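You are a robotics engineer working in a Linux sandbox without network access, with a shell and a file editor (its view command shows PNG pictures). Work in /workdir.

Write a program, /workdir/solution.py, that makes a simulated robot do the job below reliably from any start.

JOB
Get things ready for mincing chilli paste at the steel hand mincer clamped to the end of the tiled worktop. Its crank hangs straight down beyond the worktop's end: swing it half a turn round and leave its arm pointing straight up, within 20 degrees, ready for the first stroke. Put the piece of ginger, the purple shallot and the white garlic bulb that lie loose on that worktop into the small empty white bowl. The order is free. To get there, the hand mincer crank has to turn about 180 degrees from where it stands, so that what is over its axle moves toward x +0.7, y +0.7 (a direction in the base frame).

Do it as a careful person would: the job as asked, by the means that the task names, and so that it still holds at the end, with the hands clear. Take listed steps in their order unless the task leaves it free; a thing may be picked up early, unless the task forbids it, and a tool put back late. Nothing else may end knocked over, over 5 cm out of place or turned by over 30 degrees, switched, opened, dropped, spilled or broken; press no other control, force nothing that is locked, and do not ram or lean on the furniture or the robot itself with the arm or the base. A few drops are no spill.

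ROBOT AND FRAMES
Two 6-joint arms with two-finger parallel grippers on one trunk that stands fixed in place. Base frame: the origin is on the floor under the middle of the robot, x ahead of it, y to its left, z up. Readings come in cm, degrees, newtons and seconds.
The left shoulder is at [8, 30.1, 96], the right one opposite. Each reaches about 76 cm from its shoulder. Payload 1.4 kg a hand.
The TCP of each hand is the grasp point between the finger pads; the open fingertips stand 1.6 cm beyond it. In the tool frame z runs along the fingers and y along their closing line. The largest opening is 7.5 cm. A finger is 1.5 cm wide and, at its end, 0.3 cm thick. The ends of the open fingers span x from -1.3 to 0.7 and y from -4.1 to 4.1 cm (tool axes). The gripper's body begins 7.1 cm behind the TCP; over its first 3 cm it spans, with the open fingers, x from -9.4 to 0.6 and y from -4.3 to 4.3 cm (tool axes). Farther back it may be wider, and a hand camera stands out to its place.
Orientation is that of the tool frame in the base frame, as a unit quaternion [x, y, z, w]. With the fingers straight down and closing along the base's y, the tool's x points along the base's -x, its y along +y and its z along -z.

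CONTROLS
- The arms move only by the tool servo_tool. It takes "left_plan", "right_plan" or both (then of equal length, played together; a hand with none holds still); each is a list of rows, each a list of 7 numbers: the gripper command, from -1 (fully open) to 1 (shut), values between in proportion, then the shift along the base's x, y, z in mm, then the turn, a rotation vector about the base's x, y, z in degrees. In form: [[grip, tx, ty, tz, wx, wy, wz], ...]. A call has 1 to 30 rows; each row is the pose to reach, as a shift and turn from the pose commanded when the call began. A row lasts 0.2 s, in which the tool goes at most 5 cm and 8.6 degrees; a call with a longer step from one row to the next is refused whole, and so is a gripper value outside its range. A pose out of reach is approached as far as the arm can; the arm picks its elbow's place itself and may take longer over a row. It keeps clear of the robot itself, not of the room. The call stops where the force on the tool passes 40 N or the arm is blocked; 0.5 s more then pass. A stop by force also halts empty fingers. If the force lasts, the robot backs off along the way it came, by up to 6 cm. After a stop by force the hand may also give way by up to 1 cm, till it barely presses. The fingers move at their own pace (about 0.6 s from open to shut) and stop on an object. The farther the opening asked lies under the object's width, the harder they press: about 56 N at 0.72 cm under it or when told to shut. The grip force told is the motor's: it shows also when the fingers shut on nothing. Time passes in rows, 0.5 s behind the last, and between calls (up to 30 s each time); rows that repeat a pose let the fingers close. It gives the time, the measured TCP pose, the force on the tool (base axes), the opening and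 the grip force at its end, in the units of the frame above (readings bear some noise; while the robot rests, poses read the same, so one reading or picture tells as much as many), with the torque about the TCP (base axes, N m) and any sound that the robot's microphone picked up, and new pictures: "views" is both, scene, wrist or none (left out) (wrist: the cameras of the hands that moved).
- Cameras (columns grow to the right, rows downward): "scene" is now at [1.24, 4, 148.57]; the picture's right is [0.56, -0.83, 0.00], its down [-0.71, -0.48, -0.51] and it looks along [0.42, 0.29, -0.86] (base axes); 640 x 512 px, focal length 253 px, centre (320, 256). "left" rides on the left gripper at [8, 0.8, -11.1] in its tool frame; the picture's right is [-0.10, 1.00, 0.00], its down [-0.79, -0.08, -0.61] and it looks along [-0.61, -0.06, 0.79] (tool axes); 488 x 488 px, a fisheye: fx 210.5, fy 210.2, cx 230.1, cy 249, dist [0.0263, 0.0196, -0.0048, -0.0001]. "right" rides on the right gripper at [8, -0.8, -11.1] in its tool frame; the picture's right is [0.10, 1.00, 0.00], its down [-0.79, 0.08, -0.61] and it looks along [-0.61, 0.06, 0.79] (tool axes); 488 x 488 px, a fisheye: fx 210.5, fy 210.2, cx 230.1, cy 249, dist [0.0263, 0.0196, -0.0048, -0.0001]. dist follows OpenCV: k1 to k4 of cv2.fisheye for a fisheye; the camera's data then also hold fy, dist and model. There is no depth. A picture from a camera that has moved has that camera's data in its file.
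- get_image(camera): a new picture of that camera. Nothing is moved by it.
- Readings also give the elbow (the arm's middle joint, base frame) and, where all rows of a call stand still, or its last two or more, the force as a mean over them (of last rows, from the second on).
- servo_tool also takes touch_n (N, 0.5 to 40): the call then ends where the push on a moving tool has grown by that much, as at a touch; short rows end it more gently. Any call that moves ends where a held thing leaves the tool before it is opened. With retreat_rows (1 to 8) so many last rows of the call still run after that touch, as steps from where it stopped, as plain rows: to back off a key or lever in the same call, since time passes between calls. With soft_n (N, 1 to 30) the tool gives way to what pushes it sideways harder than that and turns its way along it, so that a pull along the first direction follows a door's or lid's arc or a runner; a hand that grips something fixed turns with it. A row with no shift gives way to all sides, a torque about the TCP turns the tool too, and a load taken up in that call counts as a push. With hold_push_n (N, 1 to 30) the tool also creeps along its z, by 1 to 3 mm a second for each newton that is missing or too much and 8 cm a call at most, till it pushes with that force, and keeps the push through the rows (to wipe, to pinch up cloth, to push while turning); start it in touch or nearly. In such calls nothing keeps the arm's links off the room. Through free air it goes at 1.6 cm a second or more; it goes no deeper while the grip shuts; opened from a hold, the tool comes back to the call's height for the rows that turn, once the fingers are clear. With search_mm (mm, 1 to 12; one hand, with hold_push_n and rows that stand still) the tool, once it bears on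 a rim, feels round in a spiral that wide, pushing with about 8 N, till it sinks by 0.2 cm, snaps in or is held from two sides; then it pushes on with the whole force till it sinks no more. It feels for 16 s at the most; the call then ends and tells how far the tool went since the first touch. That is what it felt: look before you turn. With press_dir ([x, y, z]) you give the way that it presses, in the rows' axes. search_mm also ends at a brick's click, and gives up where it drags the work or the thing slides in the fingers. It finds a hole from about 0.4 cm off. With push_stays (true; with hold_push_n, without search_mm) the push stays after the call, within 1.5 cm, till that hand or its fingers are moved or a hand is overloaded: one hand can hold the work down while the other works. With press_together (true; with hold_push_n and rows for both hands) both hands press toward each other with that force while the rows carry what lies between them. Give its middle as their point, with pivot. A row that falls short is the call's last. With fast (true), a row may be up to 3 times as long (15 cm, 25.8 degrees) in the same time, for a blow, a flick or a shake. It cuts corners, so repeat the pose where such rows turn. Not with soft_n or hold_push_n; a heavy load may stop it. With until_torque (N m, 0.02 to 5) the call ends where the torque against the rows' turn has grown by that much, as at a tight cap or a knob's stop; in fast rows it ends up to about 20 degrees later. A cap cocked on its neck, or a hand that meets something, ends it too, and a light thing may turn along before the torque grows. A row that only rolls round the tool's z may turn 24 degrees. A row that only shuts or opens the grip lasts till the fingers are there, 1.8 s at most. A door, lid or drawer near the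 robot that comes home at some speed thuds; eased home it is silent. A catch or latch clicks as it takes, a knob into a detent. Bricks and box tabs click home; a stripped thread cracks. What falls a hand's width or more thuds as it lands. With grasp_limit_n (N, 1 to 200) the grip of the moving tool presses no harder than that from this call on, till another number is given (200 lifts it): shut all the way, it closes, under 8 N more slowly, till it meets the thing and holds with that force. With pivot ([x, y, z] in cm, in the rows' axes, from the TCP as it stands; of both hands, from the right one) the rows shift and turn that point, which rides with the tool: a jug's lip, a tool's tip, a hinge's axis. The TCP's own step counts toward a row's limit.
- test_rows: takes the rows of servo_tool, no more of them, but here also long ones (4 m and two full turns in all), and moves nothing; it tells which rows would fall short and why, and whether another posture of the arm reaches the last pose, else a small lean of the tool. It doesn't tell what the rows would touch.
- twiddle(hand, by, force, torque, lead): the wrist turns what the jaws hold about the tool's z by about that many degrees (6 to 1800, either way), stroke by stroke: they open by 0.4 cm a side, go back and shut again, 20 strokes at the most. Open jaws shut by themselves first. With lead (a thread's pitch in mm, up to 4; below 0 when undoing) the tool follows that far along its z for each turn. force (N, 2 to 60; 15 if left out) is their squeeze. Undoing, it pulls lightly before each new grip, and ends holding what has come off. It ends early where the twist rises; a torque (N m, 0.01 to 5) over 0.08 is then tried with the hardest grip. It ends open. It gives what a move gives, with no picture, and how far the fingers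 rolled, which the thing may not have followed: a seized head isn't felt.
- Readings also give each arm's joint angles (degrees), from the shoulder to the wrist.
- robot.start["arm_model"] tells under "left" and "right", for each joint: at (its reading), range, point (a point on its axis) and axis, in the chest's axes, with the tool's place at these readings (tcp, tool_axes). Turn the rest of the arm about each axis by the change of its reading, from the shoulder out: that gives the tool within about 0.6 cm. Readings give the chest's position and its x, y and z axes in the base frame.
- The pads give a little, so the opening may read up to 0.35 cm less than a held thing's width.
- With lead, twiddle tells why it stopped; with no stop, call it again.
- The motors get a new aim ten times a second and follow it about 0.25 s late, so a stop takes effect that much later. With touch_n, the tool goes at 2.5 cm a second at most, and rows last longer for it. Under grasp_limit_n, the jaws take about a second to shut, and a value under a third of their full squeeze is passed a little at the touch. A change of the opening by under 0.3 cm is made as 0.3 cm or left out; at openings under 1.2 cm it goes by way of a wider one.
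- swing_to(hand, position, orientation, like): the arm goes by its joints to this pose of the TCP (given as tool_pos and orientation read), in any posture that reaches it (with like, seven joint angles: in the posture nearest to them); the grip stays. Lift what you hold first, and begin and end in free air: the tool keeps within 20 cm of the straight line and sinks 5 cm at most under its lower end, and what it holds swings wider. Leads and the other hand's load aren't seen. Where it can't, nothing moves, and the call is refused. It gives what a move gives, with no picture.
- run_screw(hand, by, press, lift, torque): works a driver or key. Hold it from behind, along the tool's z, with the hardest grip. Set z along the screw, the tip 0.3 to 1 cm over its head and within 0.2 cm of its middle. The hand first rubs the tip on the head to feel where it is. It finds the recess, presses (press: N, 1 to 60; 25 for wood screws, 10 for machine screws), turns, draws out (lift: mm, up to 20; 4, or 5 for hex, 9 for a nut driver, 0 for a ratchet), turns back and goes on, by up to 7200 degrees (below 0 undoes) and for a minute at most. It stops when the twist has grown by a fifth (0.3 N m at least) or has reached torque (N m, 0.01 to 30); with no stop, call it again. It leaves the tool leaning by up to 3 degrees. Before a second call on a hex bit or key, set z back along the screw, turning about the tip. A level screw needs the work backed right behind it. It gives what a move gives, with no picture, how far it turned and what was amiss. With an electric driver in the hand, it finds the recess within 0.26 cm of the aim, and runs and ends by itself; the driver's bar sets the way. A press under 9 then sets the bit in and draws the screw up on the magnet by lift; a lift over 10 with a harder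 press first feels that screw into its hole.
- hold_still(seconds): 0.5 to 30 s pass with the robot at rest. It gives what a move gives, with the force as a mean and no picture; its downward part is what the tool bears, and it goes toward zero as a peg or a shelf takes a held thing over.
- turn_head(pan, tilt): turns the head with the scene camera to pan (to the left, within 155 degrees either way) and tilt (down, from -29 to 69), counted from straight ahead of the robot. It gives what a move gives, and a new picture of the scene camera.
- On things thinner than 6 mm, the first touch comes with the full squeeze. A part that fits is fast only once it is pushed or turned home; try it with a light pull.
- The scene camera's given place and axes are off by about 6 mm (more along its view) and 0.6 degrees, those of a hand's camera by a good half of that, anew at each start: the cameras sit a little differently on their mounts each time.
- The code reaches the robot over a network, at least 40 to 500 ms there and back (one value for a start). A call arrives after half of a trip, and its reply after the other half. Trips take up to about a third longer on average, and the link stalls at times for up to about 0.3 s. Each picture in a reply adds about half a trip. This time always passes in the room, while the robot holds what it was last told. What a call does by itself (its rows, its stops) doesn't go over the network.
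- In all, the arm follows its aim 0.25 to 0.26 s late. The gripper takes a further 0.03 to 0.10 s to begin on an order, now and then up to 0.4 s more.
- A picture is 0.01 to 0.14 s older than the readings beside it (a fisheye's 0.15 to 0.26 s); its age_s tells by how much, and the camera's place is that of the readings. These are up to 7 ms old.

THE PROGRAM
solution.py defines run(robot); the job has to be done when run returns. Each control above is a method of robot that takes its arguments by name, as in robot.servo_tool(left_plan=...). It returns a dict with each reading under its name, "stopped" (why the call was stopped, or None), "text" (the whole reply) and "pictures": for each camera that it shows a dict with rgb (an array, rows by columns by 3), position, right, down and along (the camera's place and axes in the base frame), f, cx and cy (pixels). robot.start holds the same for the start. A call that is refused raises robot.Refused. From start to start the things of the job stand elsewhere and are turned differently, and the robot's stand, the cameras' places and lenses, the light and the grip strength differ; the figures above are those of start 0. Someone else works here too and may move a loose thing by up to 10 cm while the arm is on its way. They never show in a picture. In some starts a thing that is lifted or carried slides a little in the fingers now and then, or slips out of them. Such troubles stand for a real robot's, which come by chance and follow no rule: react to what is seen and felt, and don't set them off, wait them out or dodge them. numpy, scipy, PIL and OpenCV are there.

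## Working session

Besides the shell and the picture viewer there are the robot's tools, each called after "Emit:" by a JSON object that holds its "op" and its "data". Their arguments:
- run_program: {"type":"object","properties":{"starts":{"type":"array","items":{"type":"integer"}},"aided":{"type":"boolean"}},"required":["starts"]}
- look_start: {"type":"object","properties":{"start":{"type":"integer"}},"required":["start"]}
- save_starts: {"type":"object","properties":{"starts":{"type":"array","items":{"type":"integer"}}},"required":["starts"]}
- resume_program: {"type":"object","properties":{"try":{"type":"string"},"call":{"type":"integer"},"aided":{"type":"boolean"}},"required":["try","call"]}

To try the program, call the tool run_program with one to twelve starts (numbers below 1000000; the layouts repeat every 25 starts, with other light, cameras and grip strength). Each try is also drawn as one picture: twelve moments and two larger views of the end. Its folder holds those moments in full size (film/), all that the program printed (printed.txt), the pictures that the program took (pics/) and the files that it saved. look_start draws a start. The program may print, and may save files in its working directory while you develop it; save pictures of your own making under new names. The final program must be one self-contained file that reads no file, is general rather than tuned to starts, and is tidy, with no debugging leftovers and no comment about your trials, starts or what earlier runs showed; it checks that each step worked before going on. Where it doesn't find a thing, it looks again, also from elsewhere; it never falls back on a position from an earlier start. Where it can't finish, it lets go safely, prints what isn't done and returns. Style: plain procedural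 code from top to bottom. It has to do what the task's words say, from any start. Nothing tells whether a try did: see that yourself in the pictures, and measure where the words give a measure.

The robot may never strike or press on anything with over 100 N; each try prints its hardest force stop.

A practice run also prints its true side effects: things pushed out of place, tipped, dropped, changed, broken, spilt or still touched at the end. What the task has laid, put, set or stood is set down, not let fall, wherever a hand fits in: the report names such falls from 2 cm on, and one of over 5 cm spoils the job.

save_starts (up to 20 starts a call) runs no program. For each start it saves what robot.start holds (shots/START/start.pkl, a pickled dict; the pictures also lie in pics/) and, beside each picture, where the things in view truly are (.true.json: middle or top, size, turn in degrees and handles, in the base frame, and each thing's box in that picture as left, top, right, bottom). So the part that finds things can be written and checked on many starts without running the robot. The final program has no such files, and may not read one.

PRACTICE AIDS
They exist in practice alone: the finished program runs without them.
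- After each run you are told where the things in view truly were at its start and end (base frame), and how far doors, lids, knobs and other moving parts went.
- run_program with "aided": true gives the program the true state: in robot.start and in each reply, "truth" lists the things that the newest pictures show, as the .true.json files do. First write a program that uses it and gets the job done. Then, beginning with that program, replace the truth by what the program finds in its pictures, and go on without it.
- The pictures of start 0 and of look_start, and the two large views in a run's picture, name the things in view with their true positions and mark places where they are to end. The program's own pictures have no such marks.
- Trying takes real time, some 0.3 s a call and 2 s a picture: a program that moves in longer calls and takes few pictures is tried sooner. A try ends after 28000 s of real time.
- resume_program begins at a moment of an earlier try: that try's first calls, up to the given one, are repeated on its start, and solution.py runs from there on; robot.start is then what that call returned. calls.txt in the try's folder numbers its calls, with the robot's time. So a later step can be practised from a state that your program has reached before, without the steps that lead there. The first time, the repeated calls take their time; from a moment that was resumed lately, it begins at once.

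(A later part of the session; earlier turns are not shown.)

View /workdir/runs/002_start1/pics/000_scene.png

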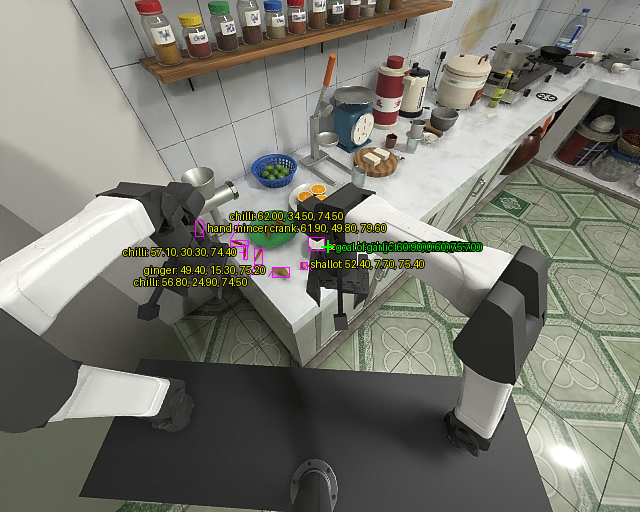

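```bash
cd /workdir; mkdir -p dev; cat > dev/tab.py <<'E'
import json,pickle,glob,numpy as np
for s in range(40):
    d=pickle.load(open(f'shots/{s}/start.pkl','rb'))
    T={}
    for c in ['scene','left','right']:
        for t in json.load(open(f'shots/{s}/pics/000_{c}.true.json'))['things']:
            n=t['name']
            if n=='chilli': n+=str(t['centre'])
            T[n]=t
    c=T.get('hand mincer crank')
    print(s,'head',d['head pan, tilt'],'L',d['left_tool_pos'],'R',d['right_tool_pos'],'cam',d['pictures']['scene']['position'],d['pictures']['scene']['f'],d['pictures']['left']['f'])
    if c: print('   crank',c['pivot'],c['axis'],round(np.degrees(np.arctan2(c['axis'][1],c['axis'][0])),1),c['handles'],c['now'])
    for n in ['ginger','shallot','garlic','sauce bowl']:
        t=T.get(n)
        if t: print('  ',n,t['centre'],t['size'],t['yaw'],t['tilt'],t['foot_top_z'])
    print('   others',[n for n in T if n not in ['ginger','shallot','garlic','sauce bowl','hand mincer crank']])
E
python3 dev/tab.py | head -190
```

```text
0 head [34.4, 59.0] L [23.94, 31.06, 98.51] R [27.52, 2.18, 98.85] cam [  1.24   4.   148.57] 253.3 210.5
   crank [61.8, 49.9, 88.4] [-0.71, 0.71, 0.0] 135.0 [[57.0, 54.7, 77.4]] 0.0
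   ginger [40.6, 16.4, 75.2] [8.2, 3.6, 2.7] -30.0 0 [73.9, 76.6]
   shallot [41.3, 3.8, 75.4] [2.9, 2.7, 3.1] 162.0 0 [73.9, 77.0]
   garlic [46.1, -2.3, 75.8] [4.3, 4.3, 3.7] -40.0 0 [73.9, 77.6]
   sauce bowl [57.4, 4.9, 76.7] [12.0, 11.4, 5.6] -162.0 0 [73.9, 79.5]
   others ['chilli[53.2, 28.5, 74.5]', 'chilli[53.6, 33.8, 74.4]', 'chilli[58.5, 38.0, 74.5]']
1 head [3.0, 54.0] L [27.94, 27.67, 98.54] R [27.08, -2.85, 98.66] cam [  3.05   0.4  149.22] 246.2 210.5
   crank [65.3, 46.4, 88.4] [-0.71, 0.71, 0.0] 135.0 [[60.5, 51.2, 77.4]] 0.0
   ginger [49.4, 15.3, 75.2] [8.2, 3.6, 2.7] 72.0 0 [73.9, 76.6]
   shallot [52.4, 7.7, 75.4] [2.9, 2.7, 3.1] -179.0 0 [73.9, 77.0]
   garlic [45.2, 3.8, 75.8] [4.3, 4.3, 3.7] 37.0 0 [73.9, 77.6]
   sauce bowl [60.9, 0.6, 76.7] [12.0, 11.4, 5.6] 31.0 0 [73.9, 79.5]
   others ['chilli[56.8, 24.9, 74.5]', 'chilli[57.1, 30.3, 74.4]', 'chilli[62.0, 34.5, 74.5]']
2 head [9.6, 47.3] L [28.11, 27.96, 100.77] R [27.22, 0.71, 98.71] cam [  3.62   1.39 150.16] 301.7 210.5
   crank [61.8, 49.9, 88.4] [-0.71, 0.71, 0.0] 135.0 [[57.0, 54.7, 77.4]] 0.0
   ginger [47.0, 16.1, 75.2] [8.2, 3.6, 2.7] -159.0 0 [73.9, 76.6]
   shallot [40.3, 9.9, 75.4] [2.9, 2.7, 3.1] 96.0 0 [73.9, 77.0]
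   garlic [46.2, 1.1, 75.8] [4.3, 4.3, 3.7] -27.0 0 [73.9, 77.6]
   sauce bowl [59.9, -4.5, 76.7] [12.0, 11.4, 5.6] 65.0 0 [73.9, 79.5]
   others ['chilli[53.2, 28.5, 74.5]', 'chilli[53.6, 33.8, 74.4]', 'chilli[58.5, 38.0, 74.5]', 'chilli[63.1, 27.2, 75.2]']
3 head [6.4, 64.8] L [29.65, 30.85, 98.55] R [27.14, -1.87, 98.71] cam [  1.7    0.71 147.89] 260.2 210.5
   crank [61.8, 49.9, 88.4] [-0.71, 0.71, 0.0] 135.0 [[57.0, 54.7, 77.4]] 0.0
   ginger [42.4, 12.6, 75.2] [8.2, 3.6, 2.7] 55.0 0 [73.9, 76.6]
   shallot [37.1, 5.7, 75.4] [2.9, 2.7, 3.1] 77.0 0 [73.9, 77.0]
   garlic [45.0, 3.2, 75.8] [4.3, 4.3, 3.7] 81.0 0 [73.9, 77.6]
   sauce bowl [62.8, 2.8, 76.7] [12.0, 11.4, 5.6] 128.0 0 [73.9, 79.5]
   others ['chilli[53.2, 28.5, 74.5]', 'chilli[53.6, 33.8, 74.4]', 'chilli[58.5, 38.0, 74.5]', 'chilli[63.1, 27.2, 75.2]', 'chilli[65.6, 26.3, 75.3]', 'plastic dish', 'chilli[66.4, 23.7, 75.3]']
4 head [7.7, 63.7] L [29.52, 26.4, 98.62] R [27.02, -2.78, 98.66] cam [  1.83   0.86 148.02] 329.4 210.5
   crank [65.3, 46.4, 88.4] [-0.71, 0.71, 0.0] 135.0 [[60.5, 51.2, 77.4]] 0.0
   ginger [47.2, 14.9, 75.2] [8.2, 3.6, 2.7] -111.0 0 [73.9, 76.6]
   shallot [50.8, 9.3, 75.4] [2.9, 2.7, 3.1] 115.0 0 [73.9, 77.0]
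   garlic [42.3, 3.3, 75.8] [4.3, 4.3, 3.7] 114.0 0 [73.9, 77.6]
   sauce bowl [57.3, -4.3, 76.7] [12.0, 11.4, 5.6] 102.0 0 [73.9, 79.5]
   others ['chilli[56.8, 24.9, 74.5]', 'chilli[57.1, 30.3, 74.4]', 'chilli[62.0, 34.5, 74.5]', 'chilli[66.7, 23.7, 75.2]']
5 head [16.0, 61.2] L [29.12, 26.75, 98.59] R [26.99, 1.98, 98.66] cam [  1.94   1.87 148.3 ] 325.5 210.5
   crank [61.8, 49.9, 88.4] [-0.71, 0.71, 0.0] 135.0 [[57.0, 54.7, 77.4]] 0.0
   ginger [45.0, 20.6, 75.2] [8.2, 3.6, 2.7] -80.0 0 [73.9, 76.6]
   shallot [38.5, 4.9, 75.4] [2.9, 2.7, 3.1] 128.0 0 [73.9, 77.0]
   garlic [54.0, -3.8, 75.8] [4.3, 4.3, 3.7] 137.0 0 [73.9, 77.6]
   sauce bowl [51.3, 8.3, 76.7] [12.0, 11.4, 5.6] -121.0 0 [73.9, 79.5]
   others ['chilli[53.2, 28.5, 74.5]', 'chilli[53.6, 33.8, 74.4]', 'chilli[58.5, 38.0, 74.5]', 'chilli[63.1, 27.2, 75.2]', 'chilli[65.6, 26.3, 75.3]', 'plastic dish', 'chilli[66.4, 23.7, 75.3]']
6 head [4.6, 52.8] L [31.42, 35.61, 98.66] R [27.09, -3.09, 98.66] cam [  3.15   0.63 149.37] 319.2 210.5
   crank [65.3, 46.4, 88.4] [-0.71, 0.71, 0.0] 135.0 [[60.5, 51.2, 77.4]] 0.0
   ginger [49.0, 12.7, 75.2] [8.2, 3.6, 2.7] 157.0 0 [73.9, 76.6]
   shallot [53.9, 6.5, 75.4] [2.9, 2.7, 3.1] -77.0 0 [73.9, 77.0]
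   garlic [45.7, 2.8, 75.8] [4.3, 4.3, 3.7] -11.0 0 [73.9, 77.6]
   sauce bowl [64.6, -1.8, 76.7] [12.0, 11.4, 5.6] -163.0 0 [73.9, 79.5]
   others ['chilli[57.1, 30.3, 74.4]', 'chilli[56.8, 24.9, 74.5]', 'chilli[62.0, 34.5, 74.5]', 'chilli[66.7, 23.7, 75.2]']
7 head [10.1, 58.0] L [29.06, 26.33, 102.05] R [27.21, -1.57, 98.66] cam [  2.49   1.26 148.7 ] 245.2 210.5
   crank [65.3, 46.4, 88.4] [-0.71, 0.71, 0.0] 135.0 [[60.5, 51.2, 77.4]] 0.0
   ginger [51.8, 17.5, 75.2] [8.2, 3.6, 2.7] 103.0 0 [73.9, 76.6]
   shallot [47.2, -2.4, 75.4] [2.9, 2.7, 3.1] 54.0 0 [73.9, 77.0]
   garlic [49.8, 5.7, 75.8] [4.3, 4.3, 3.7] 87.0 0 [73.9, 77.6]
   sauce bowl [57.7, -9.6, 76.7] [12.0, 11.4, 5.6] 39.0 0 [73.9, 79.5]
   others ['chilli[56.8, 24.9, 74.5]', 'chilli[57.1, 30.3, 74.4]', 'chilli[62.0, 34.5, 74.5]']
8 head [10.9, 48.9] L [32.01, 30.03, 98.62] R [27.24, 0.11, 98.65] cam [  3.44   1.54 149.92] 271.8 210.5
   crank [65.3, 46.4, 88.4] [-0.71, 0.71, 0.0] 135.0 [[60.5, 51.2, 77.4]] 0.0
   ginger [43.2, 12.0, 75.2] [8.2, 3.6, 2.7] -127.0 0 [73.9, 76.6]
   shallot [48.6, 9.2, 75.4] [2.9, 2.7, 3.1] -71.0 0 [73.9, 77.0]
   garlic [48.6, -1.1, 75.8] [4.3, 4.3, 3.7] 167.0 0 [73.9, 77.6]
   sauce bowl [60.9, 3.6, 76.7] [12.0, 11.4, 5.6] 50.0 0 [73.9, 79.5]
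   others ['chilli[57.1, 30.3, 74.4]', 'chilli[56.8, 24.9, 74.5]', 'chilli[62.0, 34.5, 74.5]', 'chilli[66.7, 23.7, 75.2]', 'chilli[69.1, 22.8, 75.3]']
9 head [10.2, 56.6] L [30.12, 25.74, 98.58] R [27.14, -1.43, 98.65] cam [  2.64   1.31 148.87] 246.4 210.5
   crank [65.3, 46.4, 88.4] [-0.71, 0.71, 0.0] 135.0 [[60.5, 51.2, 77.4]] 0.0
   ginger [49.0, 15.5, 75.2] [8.2, 3.6, 2.7] 174.0 0 [73.9, 76.6]
   shallot [39.3, 7.6, 75.4] [2.9, 2.7, 3.1] 99.0 0 [73.9, 77.0]
   garlic [44.9, 0.5, 75.8] [4.3, 4.3, 3.7] 108.0 0 [73.9, 77.6]
   sauce bowl [61.0, -0.8, 76.7] [12.0, 11.4, 5.6] 80.0 0 [73.9, 79.5]
   others ['chilli[56.8, 24.9, 74.5]', 'chilli[57.1, 30.3, 74.4]', 'chilli[62.0, 34.5, 74.5]', 'chilli[66.7, 23.7, 75.2]']
10 head [9.0, 57.4] L [32.48, 32.48, 102.12] R [27.25, -1.2, 98.71] cam [  2.58   1.14 148.78] 287.8 210.5
   crank [68.9, 49.9, 88.4] [-0.71, 0.71, 0.0] 135.0 [[64.1, 54.7, 77.4]] 0.0
   ginger [58.2, 13.5, 75.2] [8.2, 3.6, 2.7] 138.0 0 [73.9, 76.6]
   shallot [49.3, 12.4, 75.4] [2.9, 2.7, 3.1] 89.0 0 [73.9, 77.0]
   garlic [43.2, 6.7, 75.8] [4.3, 4.3, 3.7] -143.0 0 [73.9, 77.6]
   sauce bowl [67.0, -1.2, 76.7] [12.0, 11.4, 5.6] 110.0 0 [73.9, 79.5]
   others ['chilli[60.3, 28.5, 74.5]', 'chilli[60.7, 33.8, 74.4]', 'chilli[65.6, 38.0, 74.5]']
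11 head [19.6, 61.8] L [27.71, 31.13, 102.74] R [27.28, -2.01, 98.71] cam [  1.74   2.26 148.24] 256.3 210.5
   crank [68.9, 49.9, 88.4] [-0.71, 0.71, 0.0] 135.0 [[64.1, 54.7, 77.4]] 0.0
   ginger [54.1, 21.2, 75.2] [8.2, 3.6, 2.7] -153.0 0 [73.9, 76.6]
   shallot [47.9, 13.7, 75.4] [2.9, 2.7, 3.1] -14.0 0 [73.9, 77.0]
   garlic [46.2, 5.9, 75.8] [4.3, 4.3, 3.7] 85.0 0 [73.9, 77.6]
   sauce bowl [65.0, 2.6, 76.7] [12.0, 11.4, 5.6] -154.0 0 [73.9, 79.5]
   others ['chilli[60.3, 28.5, 74.5]', 'chilli[60.7, 33.8, 74.4]']
12 head [1.0, 48.1] L [28.53, 27.48, 98.68] R [27.06, -3.87, 98.65] cam [3.6600e+00 1.5000e-01 1.5004e+02] 266.7 210.5
   crank [72.4, 46.4, 88.4] [-0.71, 0.71, 0.0] 135.0 [[67.6, 51.2, 77.4]] 0.0
   ginger [56.3, 13.6, 75.2] [8.2, 3.6, 2.7] 91.0 0 [73.9, 76.6]
   shallot [47.3, 7.2, 75.4] [2.9, 2.7, 3.1] 137.0 0 [73.9, 77.0]
   garlic [56.9, -6.6, 75.8] [4.3, 4.3, 3.7] -155.0 0 [73.9, 77.6]
   sauce bowl [66.5, 1.1, 76.7] [12.0, 11.4, 5.6] -123.0 0 [73.9, 79.5]
   others ['chilli[63.8, 24.9, 74.5]', 'chilli[64.2, 30.3, 74.4]']
13 head [13.7, 52.8] L [30.86, 24.73, 98.59] R [27.18, -1.45, 98.67] cam [  2.96   1.83 149.37] 249.1 210.5
   crank [65.3, 46.4, 88.4] [-0.71, 0.71, 0.0] 135.0 [[60.5, 51.2, 77.4]] 0.0
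   ginger [51.8, 16.3, 75.2] [8.2, 3.6, 2.7] -166.0 0 [73.9, 76.6]
   shallot [46.1, 8.4, 75.4] [2.9, 2.7, 3.1] 34.0 0 [73.9, 77.0]
   garlic [48.1, -1.3, 75.8] [4.3, 4.3, 3.7] 46.0 0 [73.9, 77.6]
   sauce bowl [63.1, -4.7, 76.7] [12.0, 11.4, 5.6] 173.0 0 [73.9, 79.5]
   others ['chilli[56.8, 24.9, 74.5]', 'chilli[57.1, 30.3, 74.4]', 'chilli[62.0, 34.5, 74.5]', 'chilli[66.7, 23.7, 75.2]', 'chilli[69.1, 22.8, 75.3]']
14 head [19.0, 54.6] L [27.46, 18.83, 101.54] R [26.77, -4.68, 98.69] cam [  2.57   2.47 149.13] 313.3 210.5
   crank [72.4, 46.4, 88.4] [-0.71, 0.71, 0.0] 135.0 [[67.6, 51.2, 77.4]] 0.0
   ginger [49.1, 5.5, 75.2] [8.2, 3.6, 2.7] -140.0 0 [73.9, 76.6]
   shallot [61.6, 11.8, 75.4] [2.9, 2.7, 3.1] 80.0 0 [73.9, 77.0]
   garlic [58.2, -7.4, 75.8] [4.3, 4.3, 3.7] -87.0 0 [73.9, 77.6]
   sauce bowl [67.7, 0.2, 76.7] [12.0, 11.4, 5.6] 123.0 0 [73.9, 79.5]
   others []
15 head [15.1, 52.8] L [33.34, 29.57, 98.55] R [27.15, -2.12, 98.66] cam [  2.91   2.03 149.38] 326.9 210.5
   crank [65.3, 46.4, 88.4] [-0.71, 0.71, 0.0] 135.0 [[60.5, 51.2, 77.4]] 0.0
   ginger [50.7, 12.9, 75.2] [8.2, 3.6, 2.7] 27.0 0 [73.9, 76.6]
   shallot [53.5, 5.2, 75.4] [2.9, 2.7, 3.1] 31.0 0 [73.9, 77.0]
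   garlic [39.6, 3.5, 75.8] [4.3, 4.3, 3.7] -39.0 0 [73.9, 77.6]
   sauce bowl [58.9, -6.3, 76.7] [12.0, 11.4, 5.6] 130.0 0 [73.9, 79.5]
   others ['chilli[57.1, 30.3, 74.4]', 'chilli[56.8, 24.9, 74.5]', 'chilli[62.0, 34.5, 74.5]', 'chilli[66.7, 23.7, 75.2]', 'chilli[69.1, 22.8, 75.3]', 'plastic dish', 'chilli[69.9, 20.2, 75.3]']
16 head [23.9, 52.6] L [32.19, 28.19, 98.63] R [27.05, -1.89, 98.61] cam [  2.53   3.17 149.4 ] 241.9 210.5
   crank [65.3, 46.4, 88.4] [-0.71, 0.71, 0.0] 135.0 [[60.5, 51.2, 77.4]] 0.0
   ginger [54.4, 14.4, 75.2] [8.2, 3.6, 2.7] 118.0 0 [73.9, 76.6]
   shallot [48.5, 8.5, 75.4] [2.9, 2.7, 3.1] 48.0 0 [73.9, 77.0]
   garlic [54.7, 3.4, 75.8] [4.3, 4.3, 3.7] -179.0 0 [73.9, 77.6]
   sauce bowl [60.0, -6.6, 76.7] [12.0, 11.4, 5.6] 140.0 0 [73.9, 79.5]
   others ['chilli[56.8, 24.9, 74.5]', 'chilli[57.1, 30.3, 74.4]', 'chilli[62.0, 34.5, 74.5]', 'chilli[66.7, 23.7, 75.2]', 'chilli[69.1, 22.8, 75.3]', 'plastic dish']
17 head [26.0, 55.9] L [23.17, 32.04, 98.52] R [27.18, -0.48, 98.66] cam [  2.09   3.26 148.97] 277.4 210.5
   crank [65.3, 53.5, 88.4] [-0.71, 0.71, 0.0] 135.0 [[60.5, 58.3, 77.4]] 0.0
   ginger [47.7, 20.0, 75.2] [8.2, 3.6, 2.7] -13.0 0 [73.9, 76.6]
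   shallot [39.8, 11.4, 75.4] [2.9, 2.7, 3.1] -138.0 0 [73.9, 77.0]
   garlic [45.7, 6.6, 75.8] [4.3, 4.3, 3.7] -27.0 0 [73.9, 77.6]
   sauce bowl [66.8, 4.1, 76.7] [12.0, 11.4, 5.6] -142.0 0 [73.9, 79.5]
   others ['chilli[56.8, 32.0, 74.5]', 'chilli[57.1, 37.3, 74.4]']
18 head [32.1, 66.3] L [25.96, 29.66, 101.05] R [27.23, 2.42, 98.71] cam [  0.6    3.27 147.73] 250.6 210.5
   crank [61.8, 49.9, 88.4] [-0.71, 0.71, 0.0] 135.0 [[57.0, 54.7, 77.4]] 0.0
   ginger [44.3, 19.2, 75.2] [8.2, 3.6, 2.7] -47.0 0 [73.9, 76.6]
   shallot [41.5, 14.5, 75.4] [2.9, 2.7, 3.1] 114.0 0 [73.9, 77.0]
   garlic [47.2, -0.8, 75.8] [4.3, 4.3, 3.7] 142.0 0 [73.9, 77.6]
   sauce bowl [58.3, 6.0, 76.7] [12.0, 11.4, 5.6] -63.0 0 [73.9, 79.5]
   others ['chilli[53.2, 28.5, 74.5]', 'chilli[53.6, 33.8, 74.4]', 'chilli[58.5, 38.0, 74.5]']
19 head [19.0, 61.7] L [29.6, 31.2, 98.6] R [27.26, -0.59, 98.74] cam [  1.79   2.2  148.25] 293.6 210.5
   crank [65.3, 53.5, 88.4] [-0.71, 0.71, 0.0] 135.0 [[60.5, 58.3, 77.4]] 0.0
   ginger [52.9, 22.3, 75.2] [8.2, 3.6, 2.7] 126.0 0 [73.9, 76.6]
   shallot [48.9, 16.8, 75.4] [2.9, 2.7, 3.1] 130.0 0 [73.9, 77.0]
   garlic [42.9, 8.6, 75.8] [4.3, 4.3, 3.7] -133.0 0 [73.9, 77.6]
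   sauce bowl [59.6, 5.3, 76.7] [12.0, 11.4, 5.6] -135.0 0 [73.9, 79.5]
   others ['chilli[56.8, 32.0, 74.5]', 'chilli[57.1, 37.3, 74.4]', 'chilli[62.0, 41.5, 74.5]', 'chilli[66.7, 30.7, 75.2]']
20 head [4.8, 66.4] L [30.15, 25.39, 98.64] R [27.04, -3.52, 98.64] cam [  1.5    0.51 147.72] 245.5 210.5
   crank [65.3, 46.4, 88.4] [-0.71, 0.71, 0.0] 135.0 [[60.5, 51.2, 77.4]] 0.0
   ginger [48.2, 13.4, 75.2] [8.2, 3.6, 2.7] 156.0 0 [73.9, 76.6]
   shallot [39.7, 3.8, 75.4] [2.9, 2.7, 3.1] -134.0 0 [73.9, 77.0]
   garlic [54.6, -4.9, 75.8] [4.3, 4.3, 3.7] -53.0 0 [73.9, 77.6]
   sauce bowl [58.7, 5.0, 76.7] [12.0, 11.4, 5.6] -135.0 0 [73.9, 79.5]
   others ['chilli[56.8, 24.9, 74.5]', 'chilli[57.1, 30.3, 74.4]', 'chilli[62.0, 34.5, 74.5]', 'chilli[66.7, 23.7, 75.2]']
21 head [12.7, 56.4] L [31.09, 30.26, 98.6] R [27.3, 1.63, 98.65] cam [  2.6    1.63 148.9 ] 282.2 210.5
   crank [61.8, 49.9, 88.4] [-0.71, 0.71, 0.0] 135.0 [[57.0, 54.7, 77.4]] 0.0
   ginger [43.8, 15.6, 75.2] [8.2, 3.6, 2.7] -143.0 0 [73.9, 76.6]
   shallot [51.8, 14.1, 75.4] [2.9, 2.7, 3.1] 124.0 0 [73.9, 77.0]
   garlic [48.4, 7.3, 75.8] [4.3, 4.3, 3.7] 136.0 0 [73.9, 77.6]
   sauce bowl [58.9, 2.6, 76.7] [12.0, 11.4, 5.6] 30.0 0 [73.9, 79.5]
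   others ['chilli[53.2, 28.5, 74.5]', 'chilli[53.6, 33.8, 74.4]', 'chilli[58.5, 38.0, 74.5]', 'chilli[63.1, 27.2, 75.2]', 'chilli[65.6, 26.3, 75.3]', 'plastic dish', 'chilli[66.4, 23.7, 75.3]']
22 head [28.3, 57.7] L [30.36, 25.44, 98.61] R [27.18, -1.13, 98.73] cam [  1.77   3.43 148.74] 253.8 210.5
   crank [65.3, 46.4, 88.4] [-0.71, 0.71, 0.0] 135.0 [[60.5, 51.2, 77.4]] 0.0
   ginger [50.8, 14.6, 75.2] [8.2, 3.6, 2.7] 73.0 0 [73.9, 76.6]
   shallot [50.6, -4.5, 75.4] [2.9, 2.7, 3.1] -7.0 0 [73.9, 77.0]
   garlic [42.8, 6.3, 75.8] [4.3, 4.3, 3.7] 177.0 0 [73.9, 77.6]
   sauce bowl [63.1, -1.0, 76.7] [12.0, 11.4, 5.6] -22.0 0 [73.9, 79.5]
   others ['chilli[56.8, 24.9, 74.5]', 'chilli[57.1, 30.3, 74.4]', 'chilli[62.0, 34.5, 74.5]', 'chilli[66.7, 23.7, 75.2]']
23 head [14.4, 46.2] L [33.32, 33.19, 98.62] R [27.21, -2.8, 98.75] cam [  3.57   2.1  150.31] 267.3 210.5
   crank [65.3, 46.4, 88.4] [-0.71, 0.71, 0.0] 135.0 [[60.5, 51.2, 77.4]] 0.0
   ginger [48.0, 16.6, 75.2] [8.2, 3.6, 2.7] 38.0 0 [73.9, 76.6]
   shallot [55.2, 6.8, 75.4] [2.9, 2.7, 3.1] 52.0 0 [73.9, 77.0]
   garlic [42.1, 6.4, 75.8] [4.3, 4.3, 3.7] -17.0 0 [73.9, 77.6]
   sauce bowl [66.5, -5.5, 76.7] [12.0, 11.4, 5.6] -43.0 0 [73.9, 79.5]
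   others ['chilli[57.1, 30.3, 74.4]', 'chilli[56.8, 24.9, 74.5]', 'chilli[62.0, 34.5, 74.5]', 'chilli[66.7, 23.7, 75.2]', 'chilli[69.1, 22.8, 75.3]', 'plastic dish']
24 head [8.9, 64.4] L [30.11, 25.17, 103.25] R [27.02, -3.23, 98.67] cam [  1.71   0.99 147.93] 249.3 210.5
   crank [65.3, 46.4, 88.4] [-0.71, 0.71, 0.0] 135.0 [[60.5, 51.2, 77.4]] 0.0
   ginger [52.5, 12.4, 75.2] [8.2, 3.6, 2.7] 45.0 0 [73.9, 76.6]
   shallot [41.8, 4.0, 75.4] [2.9, 2.7, 3.1] -58.0 0 [73.9, 77.0]
   garlic [47.7, -2.3, 75.8] [4.3, 4.3, 3.7] -64.0 0 [73.9, 77.6]
   sauce bowl [59.3, 0.9, 76.7] [12.0, 11.4, 5.6] -136.0 0 [73.9, 79.5]
   others ['chilli[56.8, 24.9, 74.5]', 'chilli[57.1, 30.3, 74.4]', 'chilli[62.0, 34.5, 74.5]']
25 head [17.0, 46.0] L [24.98, 30.23, 98.54] R [27.83, 2.88, 98.64] cam [  3.49   2.47 150.34] 262.9 210.5
   crank [61.8, 49.9, 88.4] [-0.71, 0.71, 0.0] 135.0 [[57.0, 54.7, 77.4]] 0.0
   ginger [40.6, 16.4, 75.2] [8.2, 3.6, 2.7] -30.0 0 [73.9, 76.6]
   shallot [41.3, 3.8, 75.4] [2.9, 2.7, 3.1] 162.0 0 [73.9, 77.0]
   garlic [46.1, -2.3, 75.8] [4.3, 4.3, 3.7] -40.0 0 [73.9, 77.6]
   sauce bowl [57.4, 4.9, 76.7] [12.0, 11.4, 5.6] -162.0 0 [73.9, 79.5]
   others ['chilli[53.2, 28.5, 74.5]', 'chilli[53.6, 33.8, 74.4]', 'chilli[58.5, 38.0, 74.5]', 'chilli[63.1, 27.2, 75.2]']
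26 head [8.5, 61.8] L [31.9, 30.12, 98.63] R [27.22, -1.57, 98.65] cam [  2.05   1.   148.23] 291.3 210.5
   crank [65.3, 46.4, 88.4] [-0.71, 0.71, 0.0] 135.0 [[60.5, 51.2, 77.4]] 0.0
   ginger [49.4, 15.3, 75.2] [8.2, 3.6, 2.7] 72.0 0 [73.9, 76.6]
   shallot [52.4, 7.7, 75.4] [2.9, 2.7, 3.1] -179.0 0 [73.9, 77.0]
   garlic [45.2, 3.8, 75.8] [4.3, 4.3, 3.7] 37.0 0 [73.9, 77.6]
   sauce bowl [60.9, 0.6, 76.7] [12.0, 11.4, 5.6] 31.0 0 [73.9, 79.5]
   others ['chilli[57.1, 30.3, 74.4]', 'chilli[56.8, 24.9, 74.5]', 'chilli[62.0, 34.5, 74.5]', 'chilli[66.7, 23.7, 75.2]', 'chilli[69.1, 22.8, 75.3]']
27 head [23.4, 61.4] L [26.77, 29.28, 98.54] R [27.23, 0.23, 98.72] cam [  1.63   2.7  148.28] 238.9 210.5
```

```bash
cd /workdir; python3 -c "
import cv2,numpy as np
ims=[]
for s in [2,4,5,14]:
    im=cv2.imread(f'shots/{s}/pics/000_scene.png'); ims.append(im)
cv2.imwrite('dev/m.png',np.vstack([np.hstack(ims[:2]),np.hstack(ims[2:])]))
im=cv2.imread('shots/0/pics/000_right.png')[200:440,300:488]
im2=cv2.imread('shots/18/pics/000_right.png')[200:440,300:488]
cv2.imwrite('dev/m2.png',cv2.resize(np.hstack([im,im2])[::-1,::-1],None,fx=3.5,fy=3.5,interpolation=cv2.INTER_CUBIC))
"
```

```text
(no output)
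```

View /workdir/dev/m.png

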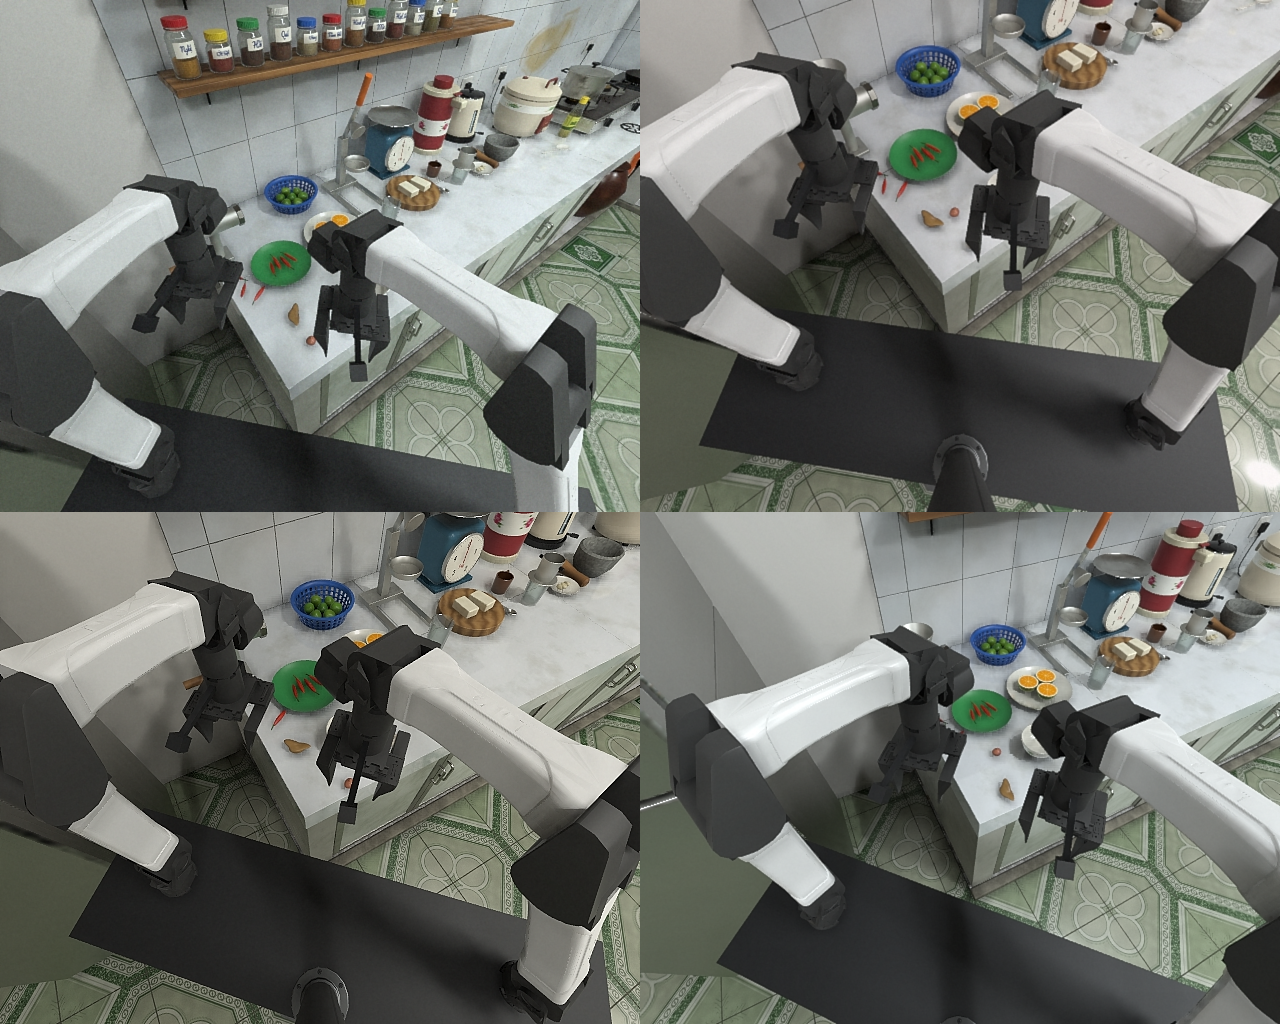

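View /workdir/dev/m2.png

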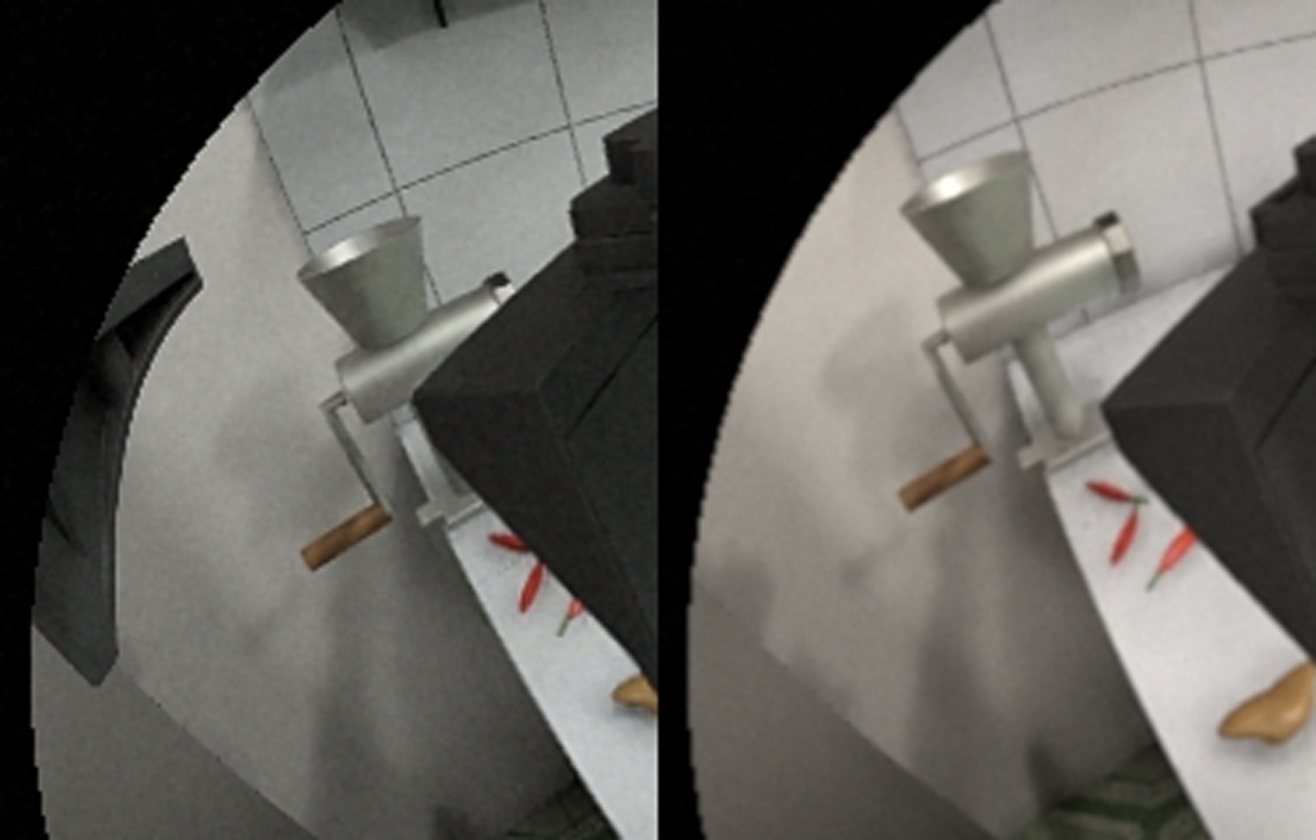

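```bash
cd /workdir; cat > dev/lib.py <<'E'
import json,pickle,glob,numpy as np,cv2
from scipy.spatial.transform import Rotation as Rot
def load(path):
    p=json.load(open(path+'.json')); p={k:(np.array(v) if isinstance(v,list) else v) for k,v in p.items()}
    p['rgb']=cv2.imread(path+'.png')[:,:,::-1].copy(); return p
def axes(p): return np.array([p['right'],p['down'],p['along']],float)
def project(p,P):
    q=(np.asarray(P,float)-p['position'])@axes(p).T
    if p.get('model')=='fisheye':
        r=np.hypot(q[...,0],q[...,1]); th=np.arctan2(r,q[...,2]); k=p['dist']
        d=th*(1+k[0]*th**2+k[1]*th**4+k[2]*th**6+k[3]*th**8)/np.maximum(r,1e-9)
        return np.stack([p['cx']+p['f']*d*q[...,0],p['cy']+p['fy']*d*q[...,1]],-1)
    z=np.maximum(q[...,2],1e-3)
    return np.stack([p['cx']+p['f']*q[...,0]/z,p['cy']+p['f']*q[...,1]/z],-1)
def ray(p,uv):
    uv=np.asarray(uv,float)
    x=(uv[...,0]-p['cx'])/p['f']; y=(uv[...,1]-p['cy'])/p.get('fy',p['f'])
    if p.get('model')=='fisheye':
        d=np.hypot(x,y); th=d.copy(); k=p['dist']
        for _ in range(10): th=d/(1+k[0]*th**2+k[1]*th**4+k[2]*th**6+k[3]*th**8)
        s=np.sin(th)/np.maximum(d,1e-9); v=np.stack([x*s,y*s,np.cos(th)],-1)
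    else:
        v=np.stack([x,y,np.ones_like(x)],-1); v/=np.linalg.norm(v,axis=-1,keepdims=True)
    return v@axes(p)
def onz(p,uv,z):
    v=ray(p,uv); t=(z-p['position'][2])/v[...,2]; return p['position']+v*t[...,None]
def top(p,z,x0,x1,y0,y1,s):
    X,Y=np.meshgrid(np.arange(x1,x0,-1/s),np.arange(y1,y0,-1/s),indexing='ij')
    uv=project(p,np.stack([X,Y,np.full_like(X,z)],-1)).astype(np.float32)
    return cv2.remap(p['rgb'],uv[...,0],uv[...,1],cv2.INTER_CUBIC)
def save(n,im): cv2.imwrite(n,im[:,:,::-1])
E
cd dev; python3 -c "
from lib import *
p=load('../shots/0/pics/000_scene')
u=np.array([.7071,.7071,0]);a=np.array([-.7071,.7071,0]);piv=np.array([61.8,49.9,88.4])
def f(n,uv,z):
    P=onz(p,np.array(uv,float),z);print(n,P.round(1),'u',((P-piv)@u).round(1),'a',((P-piv)@a).round(1))
f('corner',(340,308),73.9);f('back',(370,145),73.9);f('front',(500,262),73.9)
f('floor wall',(150,345),0);f('floor wall2',(0,370),0)
f('plate',(163,343),91)
B=onz(p,np.array([370,145.]),73.9)
for uv in [(299,100),(294,10)]:
    v=ray(p,np.array(uv,float)); t=((B-p['position'])@u)/(v@u); P=p['position']+t*v; print(P,((P-piv)@a))
"

```

```text
corner [26.4 13.8 73.9] u -50.6 a -0.5
back [101.3  44.2  73.9] u 23.9 a -32.0
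front [ 70.7 -22.4  73.9] u -44.8 a -57.4
floor wall [-27.8 100.5   0. ] u -27.5 a 99.1
floor wall2 [-81.6 156.2   0. ] u -26.2 a 176.5
plate [-8.1 39.4 91. ] u -56.9 a 42.0
[78.8051817  66.65226741 97.07192577] -0.17883569434387356
[ 79.03998461  66.4174645  122.19222739] -0.51089396443111
```

```bash
cd /workdir; cat > solution.py <<'E'
import numpy as np
from scipy.spatial.transform import Rotation as Rot

def go(robot, st, hand, pos, R, grip=-1, views='none'):
    p0=np.array(st[hand+'_tool_pos']); R0=Rot.from_quat(st[hand+'_orientation'])
    d=np.array(pos)-p0; w=(R*R0.inv()).as_rotvec(degrees=True)
    n=int(max(np.linalg.norm(d)/3,np.linalg.norm(w)/7))+1
    rows=[[grip,*(d*10*k/n),*(w*k/n)] for k in range(1,n+1)]
    r=robot.servo_tool(**{hand+'_plan':rows},views=views)
    print(r['text'])
    return r

def run(robot):
    st=robot.start
    print(st.keys())
    down=Rot.from_quat([0,1,0,0])
    st=go(robot,st,'right',[28,-35,99],down)
    print(st.keys())
    st=go(robot,st,'left',[28,0,99],Rot.from_euler('z',-45,degrees=True)*down)
    st=robot.turn_head(pan=40,tilt=45)
    print(st['text'])
    st=robot.turn_head(pan=90,tilt=45)
    st=robot.turn_head(pan=60,tilt=10)
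    st=go(robot,st,'left',[30,32,99],Rot.from_euler('z',10,degrees=True)*down)
    st=robot.turn_head(pan=10,tilt=50)
    r=robot.test_rows(left_plan=[[-1,400,0,0,0,0,0]])
    print(r)
    st=go(robot,st,'left',[45,44,92],Rot.from_euler('z',45,degrees=True)*Rot.from_euler('y',-20,degrees=True)*down,views='both')
    r=robot.get_image(camera='left')
    print(r['text'], r.keys(), r.get('truth'))
E
```

```text
(no output)
```

Emit:
{"op": "run_program", "data": {"starts": [0], "aided": true}}

```text
start 0: the program ran to its end; ended at 18 s after 10 calls; force stops 0; side effects: none; picture: runs/004_start0/film.png
truly, at the start (base frame, cm): hand mincer crank middle [58.4, 53.3, 79.6], turned to 0.0 degrees (shut 0.0, open 360.0); ginger middle [40.6, 16.4, 75.2], turned -30.0 degrees; sauce bowl middle [57.4, 4.9, 76.7], turned -162.0 degrees; shallot middle [41.3, 3.8, 75.4], turned 162.0 degrees; garlic middle [46.1, -2.3, 75.8], turned -40.0 degrees; chilli middle [53.2, 28.5, 74.5], turned 165.0 degrees; chilli middle [53.6, 33.8, 74.4], turned 6.0 degrees; chilli middle [58.5, 38.0, 74.5], turned -109.0 degrees
truly, at the end (base frame, cm): hand mincer crank middle [58.4, 53.3, 79.6], turned to 0.0 degrees (shut 0.0, open 360.0); ginger middle [40.6, 16.4, 75.2], turned -30.0 degrees; sauce bowl middle [57.4, 4.9, 76.7], turned -162.0 degrees; shallot middle [41.3, 3.8, 75.4], turned 162.0 degrees; garlic middle [46.1, -2.3, 75.8], turned -40.0 degrees; chilli middle [53.6, 33.8, 74.4], turned 6.0 degrees; chilli middle [58.5, 38.0, 74.5], turned -109.0 degrees; chilli middle [53.2, 28.5, 74.5], turned 165.0 degrees; chilli middle [63.1, 27.2, 75.2], turned -150.0 degrees; chilli middle [65.6, 26.3, 75.3], turned 40.0 degrees; plastic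 dish middle [65.8, 24.7, 75.0], turned -135.0 degrees; chilli middle [66.4, 23.7, 75.3], turned -131.0 degrees; chilli middle [68.9, 22.5, 75.2], turned 62.0 degrees
truly, parts that move: hand mincer crank turns from 0 (shut) to 360 (open) degrees: 0 at the start, 0 to 0 on the way, 0 at the end
, 0.3]
left_torque: [-0.05, 0.04, -0.07]
left_finger_gap: 7.5
left_grasp_force: 0.1
left_joint angles: [-18.5, 23.4, 0.0, 89.2, 49.3, 98.2, 24.2]
left_elbow: [17.8, 34.0, 120.2]
right_tool_pos: [27.92, -35.06, 98.98]
right_orientation: [-0.002, 1.0, -0.003, 0.0]
right_contact_force: [-2.8, 0.3, -1.4]
right_torque: [-0.04, 0.01, -0.02]
right_finger_gap: 7.5
right_grasp_force: 0.0
right_joint angles: [-10.6, -1.0, 0.0, 103.3, 77.5, 90.4, -10.8]
right_elbow: [7.49, -30.3, 122.41]
left joints allow a turn about the tool's z of: [150.0, -90.0]
chest position: [-0.01, -0.01, 96.0]
chest axes: [[1.0, 0.0, 0.0], [0.0, 1.0, 0.0], [0.0, 0.0, 1.0]]
head pan, tilt: [9.9, 50.0]
taken dict_keys(['stopped', 'text', 'taken', 'truth', 'pictures']) [{'name': 'hand mincer crank', 'centre': [58.4, 53.3, 79.6], 'handles': [[57.0, 54.7, 77.4]], 'moves': 'turns', 'axis': [-0.71, 0.71, 0.0], 'pivot': [61.8, 49.9, 88.4], 'now': 0.0, 'shut_open': [0.0, 360.0]}, {'name': 'ginger', 'centre': [40.6, 16.4, 75.2], 'size': [8.2, 3.6, 2.7], 'yaw': -30.0, 'tilt': 0, 'foot_top_z': [73.9, 76.6]}, {'name': 'sauce bowl', 'centre': [57.4, 4.9, 76.7], 'size': [12.0, 11.4, 5.6], 'yaw': -162.0, 'tilt': 0, 'foot_top_z': [73.9, 79.5]}, {'name': 'shallot', 'centre': [41.3, 3.8, 75.4], 'size': [2.9, 2.7, 3.1], 'yaw': 162.0, 'tilt': 0, 'foot_top_z': [73.9, 77.0]}, {'name': 'garlic', 'centre': [46.1, -2.3, 75.8], 'size': [4.3, 4.3, 3.7], 'yaw': -40.0, 'tilt': 0, 'foot_top_z': [73.9, 77.6]}, {'name': 'chilli', 'centre': [53.6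, 33.8, 74.4], 'size': [5.9, 1.2, 1.1], 'yaw': 6.0, 'tilt': 0, 'foot_top_z': [73.9, 75.0]}, {'name': 'chilli', 'centre': [58.5, 38.0, 74.5], 'size': [6.4, 1.2, 1.1], 'yaw': -109.0, 'tilt': 0, 'foot_top_z': [73.9, 75.0]}, {'name': 'chilli', 'centre': [53.2, 28.5, 74.5], 'size': [6.3, 1.2, 1.1], 'yaw': 165.0, 'tilt': 0, 'foot_top_z': [73.9, 75.0]}, {'name': 'chilli', 'centre': [63.1, 27.2, 75.2], 'size': [5.7, 1.1, 1.0], 'yaw': -150.0, 'tilt': 0, 'foot_top_z': [74.7, 75.7]}, {'name': 'chilli', 'centre': [65.6, 26.3, 75.3], 'size': [6.4, 1.2, 1.1], 'yaw': 40.0, 'tilt': 0, 'foot_top_z': [74.7, 75.8]}, {'name': 'plastic dish', 'centre': [65.8, 24.7, 75.0], 'size': [20.0, 20.0, 2.3], 'yaw': -135.0, 'tilt': 0, 'foot_top_z': [73.9, 76.2]}, {'name': 'chilli', 'centre': [66.4, 23.7, 75.3], 'size': [6.4, 1.2, 1.1], 'yaw': -131.0, 'tilt': 0, 'foot_top_z': [74.7, 75.8]}, {'name': 'chilli', 'centre': [68.9, 22.5, 75.2], 'size': [6.0, 1.2, 1.1], 'yaw': 62.0, 'tilt': 0, 'foot_top_z': [74.7, 75.8]}]
```

```bash
cd /workdir; ls -R runs/004_start0; cat runs/004_start0/calls.txt; head -c 5000 runs/004_start0/printed.txt | grep -v '^chest' | cut -c1-400 | head -70; grep -n "test_rows\|rows\|posture" runs/004_start0/printed.txt | cut -c1-800
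```

```text
runs/004_start0:
calls.txt
film
film.png
pics
printed.txt
solution.py

runs/004_start0/film:
00_0s.png
01_6s.png
02_6s.png
03_7s.png
04_9s.png
05_9s.png
06_11s.png
07_11s.png
08_15s.png
09_18s.png
10_18s.png
11_18s.png

runs/004_start0/pics:
000_left.json
000_left.png
000_right.json
000_right.png
000_scene.json
000_scene.png
004_scene.json
004_scene.png
005_scene.json
005_scene.png
006_scene.json
006_scene.png
008_scene.json
008_scene.png
010_left.json
010_left.png
010_scene.json
010_scene.png
011_left.json
011_left.png
1 3.2 s servo_tool
2 6.0 s servo_tool
3 7.3 s turn_head
4 9.1 s turn_head
5 10.7 s turn_head
6 13.6 s servo_tool
7 15.3 s turn_head
8 15.5 s test_rows
9 17.5 s servo_tool
10 17.8 s get_image
dict_keys(['stopped', 'text', 'clock', 'left_tool_pos', 'left_orientation', 'left_contact_force', 'left_torque', 'left_finger_gap', 'left_grasp_force', 'left_joint angles', 'left_elbow', 'right_tool_pos', 'right_orientation', 'right_contact_force', 'right_torque', 'right_finger_gap', 'right_grasp_force', 'right_joint angles', 'right_elbow', 'chest position', 'chest axes', 'head pan, tilt', 'truth'
clock: 3.2
left_tool_pos: [23.94, 31.05, 98.5]
left_orientation: [0.004, 1.0, -0.003, -0.003]
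left_contact_force: [0.0, 0.5, -0.4]
left_torque: [0.02, -0.01, 0.03]
left_finger_gap: 7.5
left_grasp_force: 0.1
left_joint angles: [-2.8, -10.3, 0.0, 112.8, 77.8, 89.7, -3.4]
left_elbow: [3.31, 29.9, 122.01]
right_tool_pos: [27.85, -35.02, 98.94]
right_orientation: [-0.003, 1.0, -0.003, -0.001]
right_contact_force: [-5.2, 1.9, -4.0]
right_torque: [-0.05, -0.02, -0.04]
right_finger_gap: 7.5
right_grasp_force: 0.0
right_joint angles: [-10.5, -1.0, 0.0, 103.5, 77.5, 90.4, -10.8]
right_elbow: [7.49, -30.3, 122.41]
right joints allow a turn about the tool's z of: [140.0, -110.0]
head pan, tilt: [34.4, 59.0]
dict_keys(['stopped', 'text', 'clock', 'left_tool_pos', 'left_orientation', 'left_contact_force', 'left_torque', 'left_finger_gap', 'left_grasp_force', 'left_joint angles', 'left_elbow', 'right_tool_pos', 'right_orientation', 'right_contact_force', 'right_torque', 'right_finger_gap', 'right_grasp_force', 'right_joint angles', 'right_elbow', "right joints allow a turn about the tool's z of", 'chest
clock: 6.0
left_tool_pos: [27.9, 0.19, 99.2]
left_orientation: [0.38, 0.925, -0.003, 0.002]
left_contact_force: [-4.6, 7.4, -3.8]
left_torque: [-0.07, -0.05, 0.04]
left_finger_gap: 7.5
left_grasp_force: 0.1
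left_joint angles: [52.7, 33.4, 0.0, 58.5, 87.8, 89.8, 8.1]
left_elbow: [16.01, 16.9, 118.1]
right_tool_pos: [27.87, -35.03, 98.95]
right_orientation: [-0.002, 1.0, -0.003, 0.0]
right_contact_force: [-3.0, 0.3, -1.9]
right_torque: [-0.03, -0.01, -0.03]
right_finger_gap: 7.5
right_grasp_force: 0.0
right_joint angles: [-10.5, -1.0, 0.0, 103.5, 77.5, 90.4, -10.8]
right_elbow: [7.49, -30.3, 122.41]
left joints allow a turn about the tool's z of: [130.0, -110.0]
head pan, tilt: [34.4, 59.0]
clock: 7.3
left_tool_pos: [27.9, 0.16, 99.2]
left_orientation: [0.38, 0.925, -0.004, 0.001]
left_contact_force: [-3.0, 4.6, -2.8]
left_torque: [-0.02, 0.01, 0.07]
left_finger_gap: 7.5
left_grasp_force: 0.1
left_joint angles: [52.7, 33.4, 0.0, 58.5, 87.8, 89.8, 8.1]
left_elbow: [16.01, 16.9, 118.1]
right_tool_pos: [27.87, -35.03, 98.95]
right_orientation: [-0.002, 1.0, -0.003, 0.0]
right_contact_force: [-2.8, 0.8, -1.2]
right_torque: [-0.01, 0.01, -0.02]
right_finger_gap: 7.5
right_grasp_force: 0.1
right_joint angles: [-10.5, -1.0, 0.0, 103.4, 77.5, 90.4, -10.8]
right_elbow: [7.49, -30.3, 122.41]
head pan, tilt: [40.0, 45.1]
clock: 13.6
left_tool_pos: [30.07, 32.02, 98.77]
left_orientation: [-0.087, 0.996, 0.005, -0.002]
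left_contact_force: [-4.4, -0.6, -2.5]
left_torque: [0.03, -0.04, 0.01]
left_finger_gap: 7.5
left_grasp_force: 0.0
left_joint angles: [-5.2, 3.1, 0.0, 99.7, 77.5, 90.6, 4.8]
left_elbow: [9.4, 30.3, 122.41]
right_tool_pos: [27.9, -35.03, 98.97]
right_orientation: [-0.002, 1.0, -0.003, 0.0]
right_contact_force: [-2.4, 0.4, -1.3]
86:{'stopped': None, 'text': 'left hand would fall short: row 1 (row 1: joint 4 at its end (1 is at the shoulder); short by 26.9 cm and 0.0 degrees; no clear posture reaches the last pose from here)', 'left hand would fall short': 'row 1 (row 1: joint 4 at its end (1 is at the shoulder); short by 26.9 cm and 0.0 degrees; no clear posture reaches the last pose from here)', 'truth': [{'name': 'hand mincer crank', 'centre': [58.4, 53.3, 79.6], 'handles': [[57.0, 54.7, 77.4]], 'moves': 'turns', 'axis': [-0.71, 0.71, 0.0], 'pivot': [61.8, 49.9, 88.4], 'now': 0.0, 'shut_open': [0.0, 360.0]}, {'name': 'ginger', 'centre': [40.6, 16.4, 75.2], 'size': [8.2, 3.6, 2.7], 'yaw': -30.0, 'tilt': 0, 'foot_top_z': [73.9, 76.6]}, {'name': 'sauce bowl', 'centre': [57.4, 4.9, 76.7], 'size': [12.0, 11.4, 5.6], 
```

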